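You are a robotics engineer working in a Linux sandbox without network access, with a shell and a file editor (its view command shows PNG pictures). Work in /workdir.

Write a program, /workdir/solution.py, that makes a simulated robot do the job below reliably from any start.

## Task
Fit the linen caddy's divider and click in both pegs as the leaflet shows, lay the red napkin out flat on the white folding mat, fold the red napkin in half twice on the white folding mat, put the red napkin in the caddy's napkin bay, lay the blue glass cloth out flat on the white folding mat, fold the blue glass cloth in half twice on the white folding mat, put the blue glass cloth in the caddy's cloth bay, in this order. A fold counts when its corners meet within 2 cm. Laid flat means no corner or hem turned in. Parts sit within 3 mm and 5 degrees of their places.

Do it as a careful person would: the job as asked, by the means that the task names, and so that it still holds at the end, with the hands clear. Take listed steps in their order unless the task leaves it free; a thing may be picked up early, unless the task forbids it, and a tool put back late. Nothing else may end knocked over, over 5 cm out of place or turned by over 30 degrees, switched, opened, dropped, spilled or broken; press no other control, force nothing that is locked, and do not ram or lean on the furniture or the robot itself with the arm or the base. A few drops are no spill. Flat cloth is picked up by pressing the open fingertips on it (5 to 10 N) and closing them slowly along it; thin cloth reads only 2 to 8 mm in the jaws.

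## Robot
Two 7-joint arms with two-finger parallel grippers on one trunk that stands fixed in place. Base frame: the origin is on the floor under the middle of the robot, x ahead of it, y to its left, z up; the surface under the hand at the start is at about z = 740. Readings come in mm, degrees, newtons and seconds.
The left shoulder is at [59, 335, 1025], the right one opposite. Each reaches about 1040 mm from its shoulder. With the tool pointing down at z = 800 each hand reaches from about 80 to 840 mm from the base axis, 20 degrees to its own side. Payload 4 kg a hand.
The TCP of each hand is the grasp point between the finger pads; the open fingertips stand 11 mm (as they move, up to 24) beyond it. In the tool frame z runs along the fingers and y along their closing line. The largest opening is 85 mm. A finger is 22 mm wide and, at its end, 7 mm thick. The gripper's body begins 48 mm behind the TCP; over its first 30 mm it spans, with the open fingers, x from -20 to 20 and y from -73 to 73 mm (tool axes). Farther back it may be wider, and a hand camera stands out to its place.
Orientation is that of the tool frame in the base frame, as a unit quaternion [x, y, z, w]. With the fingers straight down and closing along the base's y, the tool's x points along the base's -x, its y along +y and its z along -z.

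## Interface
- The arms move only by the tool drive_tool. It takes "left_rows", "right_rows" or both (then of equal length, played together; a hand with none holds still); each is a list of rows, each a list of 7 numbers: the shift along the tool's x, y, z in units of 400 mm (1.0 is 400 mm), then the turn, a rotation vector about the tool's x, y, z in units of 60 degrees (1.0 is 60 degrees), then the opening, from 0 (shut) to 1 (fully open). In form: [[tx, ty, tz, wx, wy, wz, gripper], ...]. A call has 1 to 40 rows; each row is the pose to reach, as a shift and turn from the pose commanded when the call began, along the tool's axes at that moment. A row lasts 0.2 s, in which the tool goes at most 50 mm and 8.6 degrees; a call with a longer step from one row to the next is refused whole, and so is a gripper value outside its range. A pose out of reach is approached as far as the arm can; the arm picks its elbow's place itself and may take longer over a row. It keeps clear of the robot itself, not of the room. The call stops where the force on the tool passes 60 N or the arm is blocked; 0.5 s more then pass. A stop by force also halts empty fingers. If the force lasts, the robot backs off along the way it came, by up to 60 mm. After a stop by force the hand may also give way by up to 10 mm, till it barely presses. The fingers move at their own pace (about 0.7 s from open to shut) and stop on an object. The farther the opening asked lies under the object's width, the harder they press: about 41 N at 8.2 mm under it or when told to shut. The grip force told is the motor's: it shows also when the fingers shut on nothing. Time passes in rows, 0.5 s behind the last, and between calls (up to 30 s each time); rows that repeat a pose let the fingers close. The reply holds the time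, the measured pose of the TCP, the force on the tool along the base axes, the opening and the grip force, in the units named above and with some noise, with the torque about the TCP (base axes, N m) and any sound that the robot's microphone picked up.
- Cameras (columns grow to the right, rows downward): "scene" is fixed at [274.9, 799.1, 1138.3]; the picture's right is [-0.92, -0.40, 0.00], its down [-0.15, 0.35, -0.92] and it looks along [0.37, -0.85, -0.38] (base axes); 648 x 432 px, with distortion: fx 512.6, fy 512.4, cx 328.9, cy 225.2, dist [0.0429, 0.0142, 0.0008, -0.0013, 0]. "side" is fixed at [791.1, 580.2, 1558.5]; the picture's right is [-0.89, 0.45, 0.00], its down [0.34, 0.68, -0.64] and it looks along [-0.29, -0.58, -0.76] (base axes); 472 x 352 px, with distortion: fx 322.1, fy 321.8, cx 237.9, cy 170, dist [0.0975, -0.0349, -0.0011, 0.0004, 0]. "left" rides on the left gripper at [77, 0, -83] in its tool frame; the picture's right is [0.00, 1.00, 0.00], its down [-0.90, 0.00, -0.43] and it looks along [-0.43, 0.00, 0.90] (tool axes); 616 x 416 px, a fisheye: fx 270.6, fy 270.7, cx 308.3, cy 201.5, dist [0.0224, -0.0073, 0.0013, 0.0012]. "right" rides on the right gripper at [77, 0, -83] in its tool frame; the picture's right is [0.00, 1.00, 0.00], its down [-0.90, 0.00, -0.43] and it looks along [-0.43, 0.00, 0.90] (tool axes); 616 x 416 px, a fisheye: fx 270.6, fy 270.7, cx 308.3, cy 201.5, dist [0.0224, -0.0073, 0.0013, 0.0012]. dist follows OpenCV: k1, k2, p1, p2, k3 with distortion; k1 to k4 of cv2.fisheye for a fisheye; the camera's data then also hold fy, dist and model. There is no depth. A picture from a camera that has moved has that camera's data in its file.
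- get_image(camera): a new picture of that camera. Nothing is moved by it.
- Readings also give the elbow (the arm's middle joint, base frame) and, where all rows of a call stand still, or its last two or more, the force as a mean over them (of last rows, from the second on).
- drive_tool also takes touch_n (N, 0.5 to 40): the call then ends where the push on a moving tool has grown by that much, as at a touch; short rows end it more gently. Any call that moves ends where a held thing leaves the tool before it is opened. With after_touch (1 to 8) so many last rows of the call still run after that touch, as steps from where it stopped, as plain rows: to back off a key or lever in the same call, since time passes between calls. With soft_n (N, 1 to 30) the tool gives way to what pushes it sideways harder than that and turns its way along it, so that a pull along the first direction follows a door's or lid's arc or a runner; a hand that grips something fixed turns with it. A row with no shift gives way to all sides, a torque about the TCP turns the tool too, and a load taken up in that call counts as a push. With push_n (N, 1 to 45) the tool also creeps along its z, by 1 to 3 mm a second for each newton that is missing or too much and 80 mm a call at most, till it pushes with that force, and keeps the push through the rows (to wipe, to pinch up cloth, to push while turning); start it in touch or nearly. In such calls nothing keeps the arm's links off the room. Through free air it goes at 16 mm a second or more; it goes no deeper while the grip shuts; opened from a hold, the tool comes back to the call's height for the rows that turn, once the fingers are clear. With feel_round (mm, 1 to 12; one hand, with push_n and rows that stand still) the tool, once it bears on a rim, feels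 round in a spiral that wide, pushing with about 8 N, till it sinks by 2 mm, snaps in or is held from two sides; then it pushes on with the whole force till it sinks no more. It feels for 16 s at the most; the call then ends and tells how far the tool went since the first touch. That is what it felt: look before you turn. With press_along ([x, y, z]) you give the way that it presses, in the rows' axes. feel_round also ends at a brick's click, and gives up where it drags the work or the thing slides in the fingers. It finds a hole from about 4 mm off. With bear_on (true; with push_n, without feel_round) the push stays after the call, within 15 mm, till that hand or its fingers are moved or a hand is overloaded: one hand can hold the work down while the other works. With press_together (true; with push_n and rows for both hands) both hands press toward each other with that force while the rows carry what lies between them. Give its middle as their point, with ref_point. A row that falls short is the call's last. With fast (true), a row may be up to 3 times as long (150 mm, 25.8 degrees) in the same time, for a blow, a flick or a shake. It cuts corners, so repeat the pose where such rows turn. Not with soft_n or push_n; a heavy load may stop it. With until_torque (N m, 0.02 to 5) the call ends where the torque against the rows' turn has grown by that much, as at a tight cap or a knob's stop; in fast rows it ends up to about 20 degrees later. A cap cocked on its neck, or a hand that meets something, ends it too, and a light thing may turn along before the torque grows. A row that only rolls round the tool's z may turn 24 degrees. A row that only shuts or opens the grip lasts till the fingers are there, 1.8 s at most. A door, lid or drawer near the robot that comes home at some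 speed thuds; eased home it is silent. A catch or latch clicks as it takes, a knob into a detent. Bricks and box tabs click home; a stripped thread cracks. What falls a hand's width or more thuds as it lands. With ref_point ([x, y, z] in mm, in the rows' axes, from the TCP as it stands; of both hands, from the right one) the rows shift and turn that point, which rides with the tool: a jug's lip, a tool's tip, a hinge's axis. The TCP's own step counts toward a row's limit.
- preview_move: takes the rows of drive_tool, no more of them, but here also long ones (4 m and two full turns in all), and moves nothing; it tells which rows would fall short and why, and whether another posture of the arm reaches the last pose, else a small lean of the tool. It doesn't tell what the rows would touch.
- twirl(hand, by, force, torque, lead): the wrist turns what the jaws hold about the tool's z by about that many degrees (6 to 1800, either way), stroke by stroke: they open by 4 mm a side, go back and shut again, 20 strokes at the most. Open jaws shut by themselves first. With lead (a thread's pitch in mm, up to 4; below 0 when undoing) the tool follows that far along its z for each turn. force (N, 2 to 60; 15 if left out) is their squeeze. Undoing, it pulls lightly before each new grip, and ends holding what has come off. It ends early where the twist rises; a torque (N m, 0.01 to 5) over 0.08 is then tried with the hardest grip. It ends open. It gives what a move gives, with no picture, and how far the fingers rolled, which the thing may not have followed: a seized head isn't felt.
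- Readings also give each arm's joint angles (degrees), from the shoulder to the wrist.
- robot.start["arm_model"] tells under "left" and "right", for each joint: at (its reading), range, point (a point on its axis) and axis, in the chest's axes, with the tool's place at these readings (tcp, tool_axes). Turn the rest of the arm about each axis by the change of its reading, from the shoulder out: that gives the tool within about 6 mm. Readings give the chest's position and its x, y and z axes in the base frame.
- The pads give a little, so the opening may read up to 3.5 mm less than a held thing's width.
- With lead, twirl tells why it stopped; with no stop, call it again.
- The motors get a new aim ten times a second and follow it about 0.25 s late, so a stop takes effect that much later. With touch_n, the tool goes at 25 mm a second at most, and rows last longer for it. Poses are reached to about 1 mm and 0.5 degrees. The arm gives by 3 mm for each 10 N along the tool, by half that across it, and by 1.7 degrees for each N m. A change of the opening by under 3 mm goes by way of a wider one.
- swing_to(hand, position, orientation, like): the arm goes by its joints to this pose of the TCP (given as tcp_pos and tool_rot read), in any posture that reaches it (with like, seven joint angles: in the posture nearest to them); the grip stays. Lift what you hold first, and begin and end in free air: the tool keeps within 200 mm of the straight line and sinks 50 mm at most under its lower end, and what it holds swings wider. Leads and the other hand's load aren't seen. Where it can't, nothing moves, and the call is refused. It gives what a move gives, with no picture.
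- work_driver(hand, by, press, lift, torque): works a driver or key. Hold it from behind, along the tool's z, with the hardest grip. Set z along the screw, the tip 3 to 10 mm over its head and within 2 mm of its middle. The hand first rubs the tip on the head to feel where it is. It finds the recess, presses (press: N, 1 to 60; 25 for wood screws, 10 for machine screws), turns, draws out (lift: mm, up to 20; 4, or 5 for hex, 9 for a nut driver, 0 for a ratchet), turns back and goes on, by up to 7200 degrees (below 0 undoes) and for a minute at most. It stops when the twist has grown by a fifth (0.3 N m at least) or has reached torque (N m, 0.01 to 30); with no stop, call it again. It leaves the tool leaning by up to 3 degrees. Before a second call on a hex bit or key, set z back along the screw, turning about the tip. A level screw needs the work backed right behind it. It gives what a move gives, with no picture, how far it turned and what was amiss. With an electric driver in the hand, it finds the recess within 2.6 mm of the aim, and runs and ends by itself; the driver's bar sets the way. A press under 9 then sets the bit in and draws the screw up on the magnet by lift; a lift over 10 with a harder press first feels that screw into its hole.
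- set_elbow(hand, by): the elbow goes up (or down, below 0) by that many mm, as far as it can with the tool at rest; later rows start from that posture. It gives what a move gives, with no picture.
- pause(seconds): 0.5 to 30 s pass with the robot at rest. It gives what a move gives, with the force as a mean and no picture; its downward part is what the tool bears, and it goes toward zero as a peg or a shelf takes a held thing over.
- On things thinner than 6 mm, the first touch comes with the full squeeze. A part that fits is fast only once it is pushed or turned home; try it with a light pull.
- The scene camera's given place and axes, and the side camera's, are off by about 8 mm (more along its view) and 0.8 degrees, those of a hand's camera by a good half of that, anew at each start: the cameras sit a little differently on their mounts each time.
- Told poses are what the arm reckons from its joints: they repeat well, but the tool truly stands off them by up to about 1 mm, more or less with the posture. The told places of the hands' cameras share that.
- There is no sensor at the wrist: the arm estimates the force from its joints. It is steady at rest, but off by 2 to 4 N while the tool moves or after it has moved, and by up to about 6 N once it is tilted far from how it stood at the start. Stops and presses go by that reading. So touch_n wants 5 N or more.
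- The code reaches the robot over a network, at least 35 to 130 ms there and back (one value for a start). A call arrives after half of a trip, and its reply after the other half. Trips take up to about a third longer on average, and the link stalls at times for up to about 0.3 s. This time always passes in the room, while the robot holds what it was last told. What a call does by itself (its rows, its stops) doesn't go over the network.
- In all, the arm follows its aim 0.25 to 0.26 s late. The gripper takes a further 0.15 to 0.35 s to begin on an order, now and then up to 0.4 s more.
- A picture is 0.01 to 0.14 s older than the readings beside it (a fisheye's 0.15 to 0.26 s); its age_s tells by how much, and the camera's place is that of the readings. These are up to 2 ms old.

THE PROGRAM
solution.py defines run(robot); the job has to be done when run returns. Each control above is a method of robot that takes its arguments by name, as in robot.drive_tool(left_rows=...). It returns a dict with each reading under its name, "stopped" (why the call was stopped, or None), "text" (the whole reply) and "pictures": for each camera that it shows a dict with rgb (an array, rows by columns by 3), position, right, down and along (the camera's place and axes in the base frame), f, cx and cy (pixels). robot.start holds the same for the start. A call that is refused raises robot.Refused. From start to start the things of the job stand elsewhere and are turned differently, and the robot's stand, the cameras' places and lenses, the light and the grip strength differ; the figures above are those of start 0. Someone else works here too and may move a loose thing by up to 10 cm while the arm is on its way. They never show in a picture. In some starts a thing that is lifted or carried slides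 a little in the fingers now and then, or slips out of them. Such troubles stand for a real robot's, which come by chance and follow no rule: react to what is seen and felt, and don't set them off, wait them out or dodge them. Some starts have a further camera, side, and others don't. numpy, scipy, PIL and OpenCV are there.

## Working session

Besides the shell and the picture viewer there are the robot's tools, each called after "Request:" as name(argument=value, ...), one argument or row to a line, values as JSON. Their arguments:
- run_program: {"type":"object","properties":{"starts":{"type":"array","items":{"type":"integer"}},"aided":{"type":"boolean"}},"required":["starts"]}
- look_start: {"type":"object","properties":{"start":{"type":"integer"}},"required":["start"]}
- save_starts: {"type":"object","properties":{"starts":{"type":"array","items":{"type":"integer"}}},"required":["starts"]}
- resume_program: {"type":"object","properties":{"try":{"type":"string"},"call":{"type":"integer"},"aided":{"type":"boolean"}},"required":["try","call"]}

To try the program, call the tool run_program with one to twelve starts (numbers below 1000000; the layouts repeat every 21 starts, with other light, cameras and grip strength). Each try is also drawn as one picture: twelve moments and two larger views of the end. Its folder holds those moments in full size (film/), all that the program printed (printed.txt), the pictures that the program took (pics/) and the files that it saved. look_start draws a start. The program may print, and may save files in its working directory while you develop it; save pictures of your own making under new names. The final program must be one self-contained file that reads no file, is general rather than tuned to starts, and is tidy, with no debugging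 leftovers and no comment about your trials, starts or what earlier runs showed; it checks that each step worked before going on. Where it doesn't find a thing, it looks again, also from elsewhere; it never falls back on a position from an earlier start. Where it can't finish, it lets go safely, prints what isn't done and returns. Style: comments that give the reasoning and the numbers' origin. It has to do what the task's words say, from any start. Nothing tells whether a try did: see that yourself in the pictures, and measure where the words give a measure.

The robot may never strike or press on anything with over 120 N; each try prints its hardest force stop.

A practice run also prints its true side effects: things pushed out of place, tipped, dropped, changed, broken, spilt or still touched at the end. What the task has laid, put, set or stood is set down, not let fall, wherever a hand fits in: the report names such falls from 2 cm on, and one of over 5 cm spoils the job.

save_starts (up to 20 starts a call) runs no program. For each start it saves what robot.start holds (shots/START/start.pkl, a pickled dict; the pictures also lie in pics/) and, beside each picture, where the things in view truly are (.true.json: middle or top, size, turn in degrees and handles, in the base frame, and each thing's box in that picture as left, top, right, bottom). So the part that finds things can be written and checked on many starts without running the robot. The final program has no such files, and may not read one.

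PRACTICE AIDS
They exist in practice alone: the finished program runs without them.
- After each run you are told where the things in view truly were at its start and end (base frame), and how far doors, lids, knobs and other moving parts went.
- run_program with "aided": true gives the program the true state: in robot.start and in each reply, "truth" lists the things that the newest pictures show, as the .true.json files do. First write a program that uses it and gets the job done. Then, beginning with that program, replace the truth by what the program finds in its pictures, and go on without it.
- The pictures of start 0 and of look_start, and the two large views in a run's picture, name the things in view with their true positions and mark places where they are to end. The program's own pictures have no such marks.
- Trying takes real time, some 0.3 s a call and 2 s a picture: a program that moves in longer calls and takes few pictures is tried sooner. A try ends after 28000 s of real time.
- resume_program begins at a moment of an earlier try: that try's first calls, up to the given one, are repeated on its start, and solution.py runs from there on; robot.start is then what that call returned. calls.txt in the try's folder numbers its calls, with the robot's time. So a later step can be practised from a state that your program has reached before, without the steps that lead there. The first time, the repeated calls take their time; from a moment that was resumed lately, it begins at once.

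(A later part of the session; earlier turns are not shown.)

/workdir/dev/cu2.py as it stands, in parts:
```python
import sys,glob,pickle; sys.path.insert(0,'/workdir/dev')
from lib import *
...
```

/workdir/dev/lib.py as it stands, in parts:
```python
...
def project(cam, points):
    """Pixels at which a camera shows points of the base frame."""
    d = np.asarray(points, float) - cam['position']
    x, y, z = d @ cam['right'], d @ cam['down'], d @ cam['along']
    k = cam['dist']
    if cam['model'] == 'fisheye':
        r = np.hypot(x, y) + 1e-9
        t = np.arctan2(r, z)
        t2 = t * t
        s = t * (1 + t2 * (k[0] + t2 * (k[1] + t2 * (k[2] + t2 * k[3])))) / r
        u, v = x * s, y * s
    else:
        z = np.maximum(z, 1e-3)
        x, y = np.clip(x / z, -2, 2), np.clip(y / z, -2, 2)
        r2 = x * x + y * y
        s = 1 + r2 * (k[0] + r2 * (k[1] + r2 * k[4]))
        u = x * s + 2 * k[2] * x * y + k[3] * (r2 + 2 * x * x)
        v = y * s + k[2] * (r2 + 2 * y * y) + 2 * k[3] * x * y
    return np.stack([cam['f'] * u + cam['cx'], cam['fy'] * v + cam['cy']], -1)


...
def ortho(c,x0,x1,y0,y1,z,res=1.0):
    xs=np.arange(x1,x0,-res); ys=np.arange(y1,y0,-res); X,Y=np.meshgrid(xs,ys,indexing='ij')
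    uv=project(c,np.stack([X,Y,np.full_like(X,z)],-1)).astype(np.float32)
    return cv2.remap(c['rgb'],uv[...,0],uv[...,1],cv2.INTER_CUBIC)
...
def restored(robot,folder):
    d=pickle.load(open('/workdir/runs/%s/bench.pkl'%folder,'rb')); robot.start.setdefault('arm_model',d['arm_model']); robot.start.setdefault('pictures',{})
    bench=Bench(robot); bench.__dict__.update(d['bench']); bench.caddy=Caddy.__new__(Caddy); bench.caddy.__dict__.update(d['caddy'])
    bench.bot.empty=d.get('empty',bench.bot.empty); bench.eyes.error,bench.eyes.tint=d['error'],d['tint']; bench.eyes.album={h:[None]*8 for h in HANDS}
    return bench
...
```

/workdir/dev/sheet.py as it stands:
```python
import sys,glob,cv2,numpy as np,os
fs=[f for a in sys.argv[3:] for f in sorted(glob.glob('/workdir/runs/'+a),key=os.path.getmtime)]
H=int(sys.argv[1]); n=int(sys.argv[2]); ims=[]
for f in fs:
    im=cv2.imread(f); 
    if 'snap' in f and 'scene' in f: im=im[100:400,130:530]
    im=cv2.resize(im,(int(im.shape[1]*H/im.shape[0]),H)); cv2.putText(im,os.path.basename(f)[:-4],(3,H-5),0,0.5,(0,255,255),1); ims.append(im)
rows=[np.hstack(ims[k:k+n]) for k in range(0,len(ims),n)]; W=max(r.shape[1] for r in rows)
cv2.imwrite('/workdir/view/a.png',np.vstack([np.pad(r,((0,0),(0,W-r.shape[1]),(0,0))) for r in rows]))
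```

```bash
cd /workdir && for d in runs/072*; do echo "== $d $(head -30 $d/log.txt | grep -m1 -E '^(red|blue)$')"; sed -n '/FLAT/,$p' $d/log.txt | grep -v "CHECKPOINT\|TRUTH\|LOOK\|^   q \|ways\|share\|elbow" | cut -c1-210; done
```

```text
== runs/072_start2271 red
== runs/072_start2293 blue
== runs/072_start2323 red
  FLAT t225 [[157, -163, 1], [154, 135, 7], [-140, 135, 5], [-133, -157, 20]] top 20 d [298, 294, 292, 290, 420, 409] open 1.0
  fold options [(36.0, 'lr')] 0
 MOVE fold [32, 32] [('c2', -2, 0, 'z5'), ('c3', 5, -2, 'z20')]
  pinched [('l', 'W32', 'lean0', 1.6), ('r', 'W32', 'lean-11', 1.6)]  l:c2[2, 0, 10] r:c3[4, 0, 8]
  over pitch [20, 20] lean [0, -11]  l:c2[2, 0, 10] l:c1[-5, -13, 3] r:c3[4, 0, 8] r:c0[4, -22, -2]
   held t245 l(ahead -2 in 12 z 17/6) r(ahead -14 in 11 z 18/1)
   laid t248 l(ahead 6 in 2 z 6/6) r(ahead -3 in 8 z 2/1)
  smoothed -24 [('l', 'lean0', 'z-1.0', 68.4, [-4.0, -2.0, 10.0]), ('r', 'lean0', 'z-2.0', 72.0, [-5.0, 3.0, 10.0])] 
  (left the tool, going on)
   smoothed t264 l(ahead 11 in -4 z 3/5) r(ahead 1 in 6 z 1/1)
ONCE t=268 sides [294, 142, 295, 143] l(ahead 11 in -4 z 3/5) r(ahead 1 in 6 z 1/1) top 15
   overs [[4.0, 1.0], [10.0, 4.0]]
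   nudged [[-10, -4], [-3, -4]] -> [[0, 0, 0], [0, 0, 0], [-5, -3, 2], [-2, -3, 1]]
ONCE t=282 sides [291, 141, 294, 141] l(ahead 6 in -1 z 5/5) r(ahead -1 in 3 z 2/1) top 18
   overs [[2.0, 1.0], [5.0, 1.0]]
  fold options [(326.0, 'lr'), (23.0, 'rl')] -90
 MOVE fold [32, 40] [('c2', -2, 0, 'z5'), ('c1', 102, 96, 'z5')]
  pinched [('r', 'W32', 'lean0', 1.3), ('l', 'W40', 'lean-20', 2.1)]  r:c2[-1, 1, 0] r:c1[-3, 0, 2] l:c1[-62, -67, -27]
  left behind? 0.00 of 45  r:c2[-1, 0, 0] r:c1[-4, 0, 3] l:c1[-90, -43, -27]
  over pitch [20, 18] lean [0, -26]  r:c2[-1, 1, -1] r:c1[-3, 0, 3] r:c3[5, 18, -2] r:c0[0, 20, -2] l:c1[-66, 59, -66]
   held t315 SPREAD 3d 22 L2-4 [[-5, 2], [-12, -13], [-10, -15]] z [1, 1, 8, 13]
   laid t319 SPREAD 3d 22 L2-4 [[-6, 2], [-10, -9], [-19, -8]] z [1, 1, 5, 8]
TWICE t=333 sides [145, 155, 149, 156] SPREAD xy 21 3d 22 L2-4 [[-6, 2], [-10, -9], [-19, -8]] z [1, 1, 5, 8] top 22
  smoothed -12 [('r', 'lean0', 'z-3.2', 72.0, [-5.0, 3.0, 10.0])] 
TWICE t=348 sides [145, 155, 152, 156] SPREAD xy 20 3d 21 L2-4 [[-6, 2], [-8, -7], [-18, -8]] z [1, 1, 5, 7] top 23
   over [-1.0, 3.0]
APART 3.089005891561108
  stow options [6, 3] aside 11
 MOVE stow [50] [('c1', 138, 54, 'z7')]
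  pinched [('r', 'W50', 'lean0', 6.8)]  r:c1[54, 94, -21]
   hanging t368 SPREAD 3d 61 L2-4 [[4, -19], [28, -18], [34, -33]] z [23, 27, 46, 61]
   down t373 SPREAD 3d 39 L2-4 [[-4, -13], [-19, -12], [-30, -24]] z [3, 4, 7, 9]
   free t376 SPREAD 3d 38 L2-4 [[-4, -13], [-19, -12], [-29, -24]] z [3, 4, 7, 9]
STOWED t=381 sides [150, 155, 153, 163] SPREAD xy 38 3d 38 L2-4 [[-13, 4], [-12, 19], [-24, 29]] z [3, 4, 7, 9] top 34 in bay [-78. -71.] [82. 89.]
== runs/072_start2350 blue
  FLAT t227 [[-135, -159, 3], [138, -160, 1], [144, 149, 4], [-130, 149, 16]] top 16 d [273, 309, 274, 308, 415, 409] open 1.0
  fold options [(59.0, 'lr')] 0
 MOVE fold [32, 32] [('c3', 2, 0, 'z16'), ('c0', -3, -2, 'z3')]
  pinched [('l', 'W32', 'lean-7', 1.1), ('r', 'W32', 'lean-11', 1.5)]  l:c3[0, 0, 4] r:c0[2, 0, 1]
  pinched [('l', 'W41', 'lean-8', 1.5)]  l:c3[-3, 0, 20]
SETBACK it slid from the fingers
== runs/072_start2372 red
== runs/072_start2381 blue
  FLAT t264 [[-119, 160, 5], [154, 152, 18], [156, -152, 1], [-118, -147, 4]] top 18 d [273, 304, 274, 307, 415, 404] open 0.98
  fold options [(40.0, 'rl')] 180
 MOVE fold [32, 32] [('c2', -2, 2, 'z1'), ('c1', 8, 0, 'z18')]
  pinched [('r', 'W32', 'lean-3', 1.9), ('l', 'W32', 'lean-7', 1.9)]  r:c2[2, -1, -1] l:c1[-3, 0, 16]
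  over pitch [20, 19] lean [-11, -19]  r:c2[-1, 0, 0] r:c3[2, 18, -1] l:c1[-3, 1, 16] l:c0[-1, 17, -2]
   held t295 l(ahead -3 in 10 z 27/5) r(ahead -10 in 13 z 12/4)
   laid t299 l(ahead 6 in 5 z 6/6) r(ahead 3 in 3 z 8/3)
  smoothed -17 [('l', 'lean-8', 'z-2.3', 71.1, [4.0, -2.0, 7.0]), ('r', 'lean0', 'z-1.9', 71.4, [2.0, 3.0, 6.0])] 
  (left the tool, going on)
   smoothed t310 l(ahead 8 in 5 z 5/5) r(ahead 7 in -5 z 3/1)
ONCE t=316 sides [304, 134, 313, 128] l(ahead 8 in 5 z 5/5) r(ahead 7 in -5 z 3/1) top 18
   overs [[7.0, 6.0], [6.0, 2.0]]
   nudged [[6, 4], [7, 4]] -> [[0, 0, 0], [5, 4, 2], [3, 4, 2], [0, 0, 1]]
ONCE t=330 sides [305, 133, 312, 130] l(ahead 3 in 1 z 7/5) r(ahead 4 in -1 z 5/2) top 18
   overs [[4.0, 2.0], [1.0, 2.0]]
  fold options [(70.0, 'lr'), (136.0, 'rl')] -90
 MOVE fold [32, 40] [('c0', 0, 0, 'z5'), ('c0', 91, -96, 'z5')]
  pinched [('l', 'W32', 'lean-12', 1.5), ('r', 'W40', 'lean-7', 1.9)]  l:c1[0, 1, 4] l:c0[3, 28, -10] r:c1[-67, 56, -3]
  left behind? 0.00 of 45  l:c1[0, 0, 3] r:c1[-93, 29, -6]
  over pitch [19, 20] lean [-15, -7]  l:c1[0, 0, 4] l:c2[4, -16, -2] l:c3[0, -16, -6] r:c1[-69, -72, -30]
   held t358 SPREAD 3d 156 L2-4 [[-3, 4], [-10, -7], [-131, -83]] z [3, 6, 18, 21]
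   laid t362 SPREAD 3d 157 L2-4 [[-3, 4], [-5, -4], [-131, -84]] z [2, 5, 6, 20]
TWICE t=376 sides [145, 140, 150, 149] SPREAD xy 156 3d 157 L2-4 [[-3, 4], [-5, -4], [-131, -84]] z [2, 5, 6, 20] top 33
  smoothed -12 [('l', 'lean0', 'z-3.1', 71.4, [4.0, 2.0, 9.0])] 
TWICE t=393 sides [148, 140, 150, 149] SPREAD xy 155 3d 156 L2-4 [[-3, 5], [1, -3], [-131, -83]] z [2, 5, 5, 20] top 33
   over [2.0, 1.0]
APART 2.1269161256120777
  stow options [1, 51] aside -6
 MOVE stow [50] [('c0', 14, 19, 'z20')]
  pinched [('l', 'W50', 'lean0', 4.6)]  l:c0[7, 2, 16]
   hanging t417 SPREAD 3d 168 L2-4 [[8, 2], [26, -4], [4, -73]] z [31, 41, 38, 182]
   down t421 SPREAD 3d 143 L2-4 [[-5, 5], [3, -5], [-118, -75]] z [4, 6, 6, 34]
   free t424 SPREAD 3d 152 L2-4 [[-5, 5], [3, -5], [-131, -73]] z [4, 6, 6, 31]
STOWED t=427 sides [152, 138, 161, 147] SPREAD xy 150 3d 153 L2-4 [[-5, 5], [5, -3], [73, 131]] z [4, 6, 6, 32] top 35 in bay [-76. -67.] [74. 94.]
== runs/072_start2394 red
  FLAT t258 [[151, -158, 1], [153, 135, 12], [-142, 136, 11], [-141, -154, 1]] top 12 d [293, 295, 290, 292, 415, 412] open 0.99
  fold options [(31.0, 'rl')] 180
 MOVE fold [32, 32] [('c0', -3, 2, 'z1'), ('c1', 0, 0, 'z12')]
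  pinched [('r', 'W32', 'lean0', 1.6), ('l', 'W32', 'lean0', 1.6)]  r:c0[1, 0, 1] l:c1[-1, 0, 13]
  over pitch [-5, 14] lean [0, -20]  r:c0[1, 0, 2] r:c3[-6, -12, -6] l:c1[-2, 0, 13] l:c2[-4, 13, 3]
   held t279 l(ahead -3 in 11 z 23/11) r(ahead -4 in 14 z 8/1)
   laid t282 l(ahead 7 in 6 z 6/9) r(ahead 8 in 4 z 12/1)
  smoothed -21 [('l', 'lean0', 'z-1.6', 71.0, [1.0, -1.0, 8.0]), ('r', 'lean0', 'z-2.0', 71.4, [2.0, 2.0, 8.0])] 
  (left the tool, going on)
   smoothed t297 l(ahead 8 in 5 z 2/4) r(ahead 13 in -7 z 3/1)
ONCE t=302 sides [146, 294, 140, 288] l(ahead 8 in 5 z 2/4) r(ahead 13 in -7 z 3/1) top 16
   overs [[6.0, 5.0], [7.0, 1.0]]
   nudged [[6, 5], [5, 5]] -> [[1, 2, 0], [0, 0, 0], [0, 0, 0], [0, 0, 0]]
ONCE t=315 sides [147, 293, 140, 289] l(ahead 8 in 5 z 2/4) r(ahead 12 in -5 z 3/1) top 16
   overs [[5.0, 4.0], [7.0, 1.0]]
  fold options [(36.0, 'lr'), (74.0, 'rl')] -90
 MOVE fold [32, 40] [('c1', -3, -2, 'z2'), ('c2', 101, -97, 'z4')]
  pinched [('l', 'W32', 'lean-11', 1.6), ('r', 'W40', 'lean-4', 2.0)]  l:c1[-1, 0, 3] l:c2[-5, 0, 4] r:c2[-68, 68, 3]
  left behind? 0.00 of 45  l:c1[-1, 0, 3] l:c2[-5, 1, 3] r:c2[-95, 43, 3]
  over pitch [20, 21] lean [-11, -4]  l:c1[-2, 0, 3] l:c2[-6, 0, 4] l:c3[-2, -12, -9] l:c0[1, -24, 1] r:c2[-86, -64, -25]
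   held t347 SPREAD 3d 25 L2-4 [[6, 14], [-7, -3], [-4, -5]] z [1, 6, 16, 18]
   laid t350 SPREAD 3d 17 L2-4 [[7, 14], [7, -2], [5, 0]] z [0, 4, 9, 6]
TWICE t=359 sides [157, 147, 137, 151] SPREAD xy 16 3d 17 L2-4 [[7, 14], [7, -2], [5, 0]] z [0, 4, 9, 6] top 25
  smoothed -12 [('l', 'lean0', 'z-2.9', 71.0, [1.0, 3.0, 9.0])] 
TWICE t=377 sides [159, 148, 138, 151] SPREAD xy 16 3d 18 L2-4 [[7, 14], [14, 4], [6, 5]] z [0, 3, 11, 4] top 24
   over [13.0, 4.0]
APART 13.577000190228532
  stow options [2, 26] aside -7
 MOVE stow [50] [('c3', 139, -55, 'z0')]
  pinched [('l', 'W50', 'lean0', 2.3)]  l:c3[-56, 90, -28]
   hanging t401 SPREAD 3d 25 L2-4 [[-4, 13], [10, 15], [2, 12]] z [39, 36, 45, 60]
   down t405 SPREAD 3d 21 L2-4 [[6, 15], [-1, 9], [-15, 14]] z [3, 7, 13, 7]
   free t408 SPREAD 3d 21 L2-4 [[6, 15], [-1, 9], [-15, 14]] z [3, 7, 13, 7]
STOWED t=412 sides [151, 157, 148, 132] SPREAD xy 21 3d 21 L2-4 [[-15, -6], [-9, 1], [-14, 15]] z [3, 7, 13, 7] top 41 in bay [-81. -66.] [73. 94.]
== runs/072_start2417 blue
  FLAT t188 [[-137, -160, 1], [141, -162, 1], [146, 147, 1], [-130, 149, 1]] top 7 d [278, 309, 276, 309, 417, 412] open 1.0
  fold options [(27.0, 'rl')] -180
 MOVE fold [32, 32] [('c1', -3, 1, 'z1'), ('c2', -2, 1, 'z1')]
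  pinched [('r', 'W32', 'lean-4', 2.0), ('l', 'W32', 'lean0', 2.0)]  r:c1[1, -5, -7] l:c2[-1, 0, -1]
  over pitch [19, 18] lean [-12, -19]  r:c1[1, -8, -8] r:c0[10, 20, -2] l:c2[1, -1, 0] l:c3[1, 17, -6]
   held t212 l(ahead -9 in 12 z 13/1) r(ahead -12 in 27 z 7/1)
   laid t216 l(ahead 10 in 2 z 8/1) r(ahead -3 in 25 z 15/1)
  smoothed -19 [('l', 'lean-3', 'z-2.4', 71.9, [2.0, -1.0, 8.0]), ('r', 'lean0', 'z-1.6', 70.8, [4.0, 2.0, 7.0])] 
   smoothed t225 l(ahead 20 in 3 z 6/1) r(ahead 27 in 4 z 8/1)
ONCE t=231 sides [313, 149, 311, 143] l(ahead 20 in 3 z 6/1) r(ahead 27 in 4 z 8/1) top 15
   overs [[23.0, 4.0], [19.0, -3.0]]
   nudged [[20, 4], [24, 4]] -> [[0, 0, 0], [15, 4, 3], [20, 6, 3], [0, 0, 0]]
ONCE t=245 sides [312, 140, 309, 131] l(ahead -0 in -3 z 9/1) r(ahead 12 in 8 z 11/1) top 20
   overs [[9.0, 4.0], [2.0, -1.0]]
   nudged [[1, 4], [9, 4]] -> [[0, 0, 0], [0, 3, 1], [1, 3, -1], [0, 0, 1]]
ONCE t=259 sides [315, 144, 310, 134] l(ahead -1 in -6 z 8/2) r(ahead 12 in 11 z 12/1) top 21
   overs [[9.0, 4.0], [2.0, 2.0]]
  fold options [(69.0, 'lr'), (92.0, 'rl')] -90
 MOVE fold [32, 40] [('c2', 0, 0, 'z8'), ('c2', 96, -88, 'z8')]
  pinched [('l', 'W32', 'lean-16', 0.0), ('r', 'W40', 'lean-15', 2.9)]  l:c3[9, 24, -13] l:c2[4, 27, -11] r:c2[-74, 58, -38]
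  pinched [('l', 'W41', 'lean-16', 2.0)]  l:c2[0, 0, 1] l:c3[6, 4, -6]
  left behind? 0.00 of 45  l:c2[1, 0, 1] l:c3[6, 5, -8] r:c2[-84, 41, -19]
  over pitch [19, 19] lean [-15, -15]  l:c2[2, 0, 1] l:c3[6, 4, -7] l:c1[13, -10, 2] l:c0[-3, -12, -12] r:c3[-61, -61, -48]
   held t295 SPREAD 3d 21 L2-4 [[-12, 15], [-11, 1], [-17, -3]] z [1, 10, 16, 9]
   laid t299 SPREAD 3d 30 L2-4 [[-10, 16], [3, 16], [-19, -1]] z [1, 3, 1, 13]
TWICE t=312 sides [161, 154, 153, 143] SPREAD xy 28 3d 30 L2-4 [[-10, 16], [3, 16], [-19, -1]] z [1, 3, 1, 13] top 31
  smoothed -12 [('l', 'lean0', 'z-2.7', 71.6, [2.0, 4.0, 9.0])] 
TWICE t=330 sides [163, 155, 155, 141] SPREAD xy 20 3d 22 L2-4 [[-10, 17], [4, 18], [-12, 10]] z [1, 1, 1, 14] top 30
   over [4.0, 11.0]
APART 11.644861201678745
  stow options [1, 76] aside -5
 MOVE stow [50] [('c3', 144, -52, 'z14')]
  pinched [('l', 'W50', 'lean0', 3.5)]  l:c3[-55, 95, -14]
   hanging t354 SPREAD 3d 39 L2-4 [[12, 7], [15, 7], [24, 8]] z [41, 59, 47, 71]
   down t358 SPREAD 3d 27 L2-4 [[-14, 8], [1, 11], [-22, 9]] z [3, 3, 3, 15]
   free t361 SPREAD 3d 27 L2-4 [[-13, 8], [2, 11], [-22, 9]] z [3, 3, 3, 15]
STOWED t=363 sides [160, 134, 171, 151] SPREAD xy 24 3d 27 L2-4 [[-8, 13], [-11, -2], [-9, 22]] z [3, 3, 3, 15] top 37 in bay [-69. -70.] [80. 95.]
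== runs/072_start2446 red
  FLAT t239 [[153, 140, 4], [-139, 139, 4], [-133, -155, 2], [151, -152, 1]] top 8 d [292, 294, 284, 292, 410, 410] open 0.99
  fold options [(36.0, 'rl')] -180
 MOVE fold [32, 32] [('c3', 2, -2, 'z1'), ('c0', -5, -4, 'z4')]
  pinched [('r', 'W32', 'lean0', 1.9), ('l', 'W32', 'lean7', 1.9)]  r:c3[-4, 0, 8] l:c0[-6, 0, 8]
  over pitch [20, 10] lean [-7, 8]  r:c3[-4, -1, 7] r:c2[10, 15, -4] l:c0[-7, 0, 8] l:c1[-9, 12, -4]
   held t268 l(ahead -7 in 7 z 16/2) r(ahead 1 in 16 z 18/1)
   laid t272 l(ahead 10 in 6 z 19/3) r(ahead 9 in 10 z 8/1)
  smoothed -23 [('l', 'lean0', 'z-2.7', 72.3, [2.0, -2.0, 8.0]), ('r', 'lean0', 'z-3.0', 72.3, [2.0, 2.0, 8.0])] 
  (left the tool, going on)
   smoothed t283 l(ahead 23 in 1 z 3/1) r(ahead 20 in 1 z 9/1)
ONCE t=288 sides [150, 299, 144, 293] l(ahead 23 in 1 z 3/1) r(ahead 20 in 1 z 9/1) top 15
   overs [[14.0, 6.0], [14.0, -1.0]]
   nudged [[14, 6], [14, 6]] -> [[15, 7, 0], [0, 0, 1], [0, 0, 0], [6, 8, 1]]
ONCE t=302 sides [292, 137, 295, 147] l(ahead 8 in -6 z 3/2) r(ahead 14 in 9 z 10/1) top 14
   overs [[8.0, 2.0], [-1.0, 4.0]]
  fold options [(58.0, 'lr'), (556.0, 'rl')] -90
 MOVE fold [32, 40] [('c0', -3, 1, 'z3'), ('c1', 90, -104, 'z2')]
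  pinched [('l', 'W32', 'lean-15', 0.0), ('r', 'W40', 'lean-7', 1.9)]  l:c1[3, 22, -8] l:c0[-3, 24, -7] r:c0[-102, 52, -18]
  pinched [('l', 'W41', 'lean-15', 1.6)]  l:c0[-5, 0, -1] l:c1[6, 25, -12]
  left behind? 0.00 of 45  l:c0[-5, 0, 0] r:c0[-99, 23, -7]
  over pitch [18, 20] lean [-22, -7]  l:c0[-6, 0, 0] l:c2[-4, -10, -15] l:c3[16, -10, 5] r:c0[-75, -76, -32]
   held t336 SPREAD 3d 118 L2-4 [[-16, 21], [-6, -1], [-113, -33]] z [1, 11, 18, 14]
   laid t340 SPREAD 3d 139 L2-4 [[-16, 22], [17, 9], [-115, -33]] z [1, 10, 4, 15]
TWICE t=354 sides [158, 159, 148, 144] SPREAD xy 139 3d 139 L2-4 [[-16, 22], [17, 9], [-115, -33]] z [1, 10, 4, 15] top 26
  smoothed -11 [('r', 'lean0', 'z-5.3', 72.3, [3.0, 0.0, 8.0])] 
  (left the tool, going on)
TWICE t=368 sides [164, 161, 146, 143] SPREAD xy 145 3d 146 L2-4 [[-16, 22], [24, 10], [-115, -33]] z [1, 9, 1, 15] top 26
   over [21.0, 6.0]
APART 21.82403870473722
  stow options [0, 27] aside 1
 MOVE stow [50] [('c1', 22, -25, 'z15')]
  pinched [('l', 'W50', 'lean0', 3.2)]  l:c1[-22, 3, 21]
   hanging t391 SPREAD 3d 168 L2-4 [[15, 17], [21, 16], [17, -34]] z [43, 66, 36, 196]
   down t396 SPREAD 3d 142 L2-4 [[-18, 16], [10, 14], [-116, -43]] z [3, 7, 5, 37]
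   free t398 SPREAD 3d 154 L2-4 [[-18, 16], [10, 14], [-133, -38]] z [3, 7, 5, 26]
STOWED t=402 sides [157, 153, 143, 142] SPREAD xy 152 3d 154 L2-4 [[-16, 18], [-14, -10], [38, 133]] z [3, 7, 5, 26] top 31 in bay [-84. -70.] [77. 93.]
== runs/072_start2468 blue
  FLAT t225 [[-117, -162, 1], [158, -160, 1], [156, 150, 7], [-105, 141, 20]] top 20 d [275, 310, 261, 303, 414, 400] open 0.99
  fold options [(52.0, 'rl')] -180
 MOVE fold [32, 32] [('c1', -5, 3, 'z1'), ('c2', 0, 3, 'z7')]
  pinched [('r', 'W32', 'lean0', 1.9), ('l', 'W32', 'lean4', 1.9)]  r:c1[-1, 2, 0] l:c2[4, 0, 3]
  over pitch [5, 10] lean [0, 4]  r:c1[-1, 1, -1] r:c0[-5, -20, -5] l:c2[3, 0, 4] l:c3[-3, 12, -3]
   held t254 l(ahead -4 in 11 z 12/3) r(ahead -11 in 17 z 7/1)
   laid t258 l(ahead 2 in 6 z 11/3) r(ahead -14 in 10 z 14/1)
  smoothed -21 [('l', 'lean-4', 'z-3.2', 72.3, [0.0, -1.0, 9.0]), ('r', 'lean0', 'z-1.9', 72.0, [2.0, 2.0, 8.0])] 
   smoothed t271 l(ahead 6 in -0 z 3/2) r(ahead -5 in 1 z 13/1)
ONCE t=277 sides [136, 307, 130, 315] l(ahead 6 in -0 z 3/2) r(ahead -5 in 1 z 13/1) top 17
   overs [[2.0, 2.0], [7.0, -1.0]]
  fold options [(162.0, 'lr'), (280.0, 'rl')] -90
SETBACK the arms would not reach
== runs/072_start2483 red
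  FLAT t332 [[157, -143, 3], [151, 149, 9], [-139, 162, 2], [-137, -134, 15]] top 15 d [292, 290, 296, 294, 425, 403] open 0.99
  fold options [(32.0, 'rl')] 180
 MOVE fold [32, 32] [('c0', -2, 1, 'z3'), ('c1', 0, 1, 'z9')]
  pinched [('r', 'W32', 'lean0', 0.0), ('l', 'W32', 'lean3', 2.0)]  r:c0[0, 0, -1] l:c1[2, 1, 8]
  pinched [('r', 'W41', 'lean0', 1.7)]  r:c0[0, 0, 11]
  over pitch [20, 20] lean [-8, -15]  r:c0[2, 0, 12] r:c3[6, 17, -2] l:c1[4, 0, 8] l:c2[-8, 18, -5]
   held t369 l(ahead 1 in 21 z 17/2) r(ahead -6 in 9 z 23/3)
   laid t372 l(ahead 6 in 12 z 11/2) r(ahead 20 in 4 z 5/4)
  smoothed -17 [('l', 'lean-7', 'z-2.8', 71.3, [1.0, -1.0, 8.0]), ('r', 'lean0', 'z-1.6', 71.9, [1.0, 4.0, 8.0])] 
   smoothed t381 l(ahead 13 in 4 z 1/1) r(ahead 34 in 9 z 1/3)
ONCE t=387 sides [298, 164, 294, 154] l(ahead 13 in 4 z 1/1) r(ahead 34 in 9 z 1/3) top 14
   overs [[29.0, -2.0], [16.0, 5.0]]
   nudged [[16, -6], [31, -6]] -> [[28, -9, 0], [-3, -9, 0], [0, 0, 0], [-1, -1, -2]]
ONCE t=401 sides [155, 296, 128, 297] l(ahead 16 in 13 z 1/1) r(ahead 5 in 1 z 1/1) top 18
   overs [[1.0, 1.0], [17.0, 1.0]]
   nudged [[18, 0]] -> [[-1, -1, 0], [9, 2, 0], [0, 1, 0], [0, 0, 1]]
ONCE t=415 sides [144, 294, 134, 297] l(ahead 7 in 12 z 1/1) r(ahead 6 in -0 z 1/2) top 15
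   overs [[3.0, 2.0], [9.0, 0.0]]
  fold options [(180.0, 'lr'), (inf, 'rl')] -90
SETBACK the arms would not reach
== runs/072_start2516 blue
  FLAT t339 [[-157, 116, 1], [-146, -155, 2], [146, -156, 13], [149, 109, 13]] top 15 d [271, 292, 265, 306, 407, 396] open 0.99
  fold options [(39.0, 'lr'), (677.0, 'rl')] 90
SHORT [('left hand out of reach, approached as far as the arm can', 'row 19 (row 19: the arm would meet the other arm; short by 31.0 mm and 2.0 degrees)')] {'l': [90, 70, 93, 72, -72, 90, 20]}
SHORT [('left hand out of reach, approached as far as the arm can', 'row 1 (row 1: the arm would meet the other arm; short by 38.0 mm and 3.0 degrees)')] {'l': [90, 70, 93, 72, -73, 90, 20]}
travel: a pose is out of reach
swing refused it found no way there; nothing moved
SETBACK the right arm finds no way
```

```bash
cd /workdir && cat > dev/cu3.py <<'EOF'
import sys,glob,pickle; sys.path.insert(0,'/workdir/dev')
from lib import *
ims=[]
for f in sorted(glob.glob('/workdir/runs/'+sys.argv[1])):
    d=pickle.load(open(f,'rb')); c=d['cam']; p=np.array(d['point'])
    im=ortho(c,p[0]-65,p[0]+65,p[1]-65,p[1]+65,746,0.33)[...,::-1].copy()
    g=im.astype(float); lo,hi=np.percentile(g.sum(2),[1,50])
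    im=np.clip(g*min(3,420/hi),0,255).astype(np.uint8)
    L=d['L']; order=L.get('stack') or range(4)
    for n,k in enumerate(order):
        q=d['corners'][k]; cam=c['position']; q=cam+(q-cam)*(746-cam[2])/(q[2]-cam[2])
        u=(int((p[1]+65-q[1])/0.33),int((p[0]+65-q[0])/0.33)); cv2.circle(im,u,2,(0,255,0),-1); cv2.putText(im,str(n+1),(u[0]+3,u[1]-3),0,0.4,(0,255,0),1)
    cv2.putText(im,f[-26:-4],(3,12),0,0.4,(0,0,0),1); ims.append(im)
n=int(sys.argv[2]) if len(sys.argv)>2 else 4
while len(ims)%n: ims.append(0*ims[0])
cv2.imwrite('/workdir/view/a.png',np.vstack([np.hstack(ims[i:i+n]) for i in range(0,len(ims),n)]))
EOF
python3 dev/cu3.py '072*/close_*.pkl' 4; cp view/a.png view/b.png; python3 dev/sheet.py 500 3 '072*/behind*.jpg'
```

```text
(no output)
```

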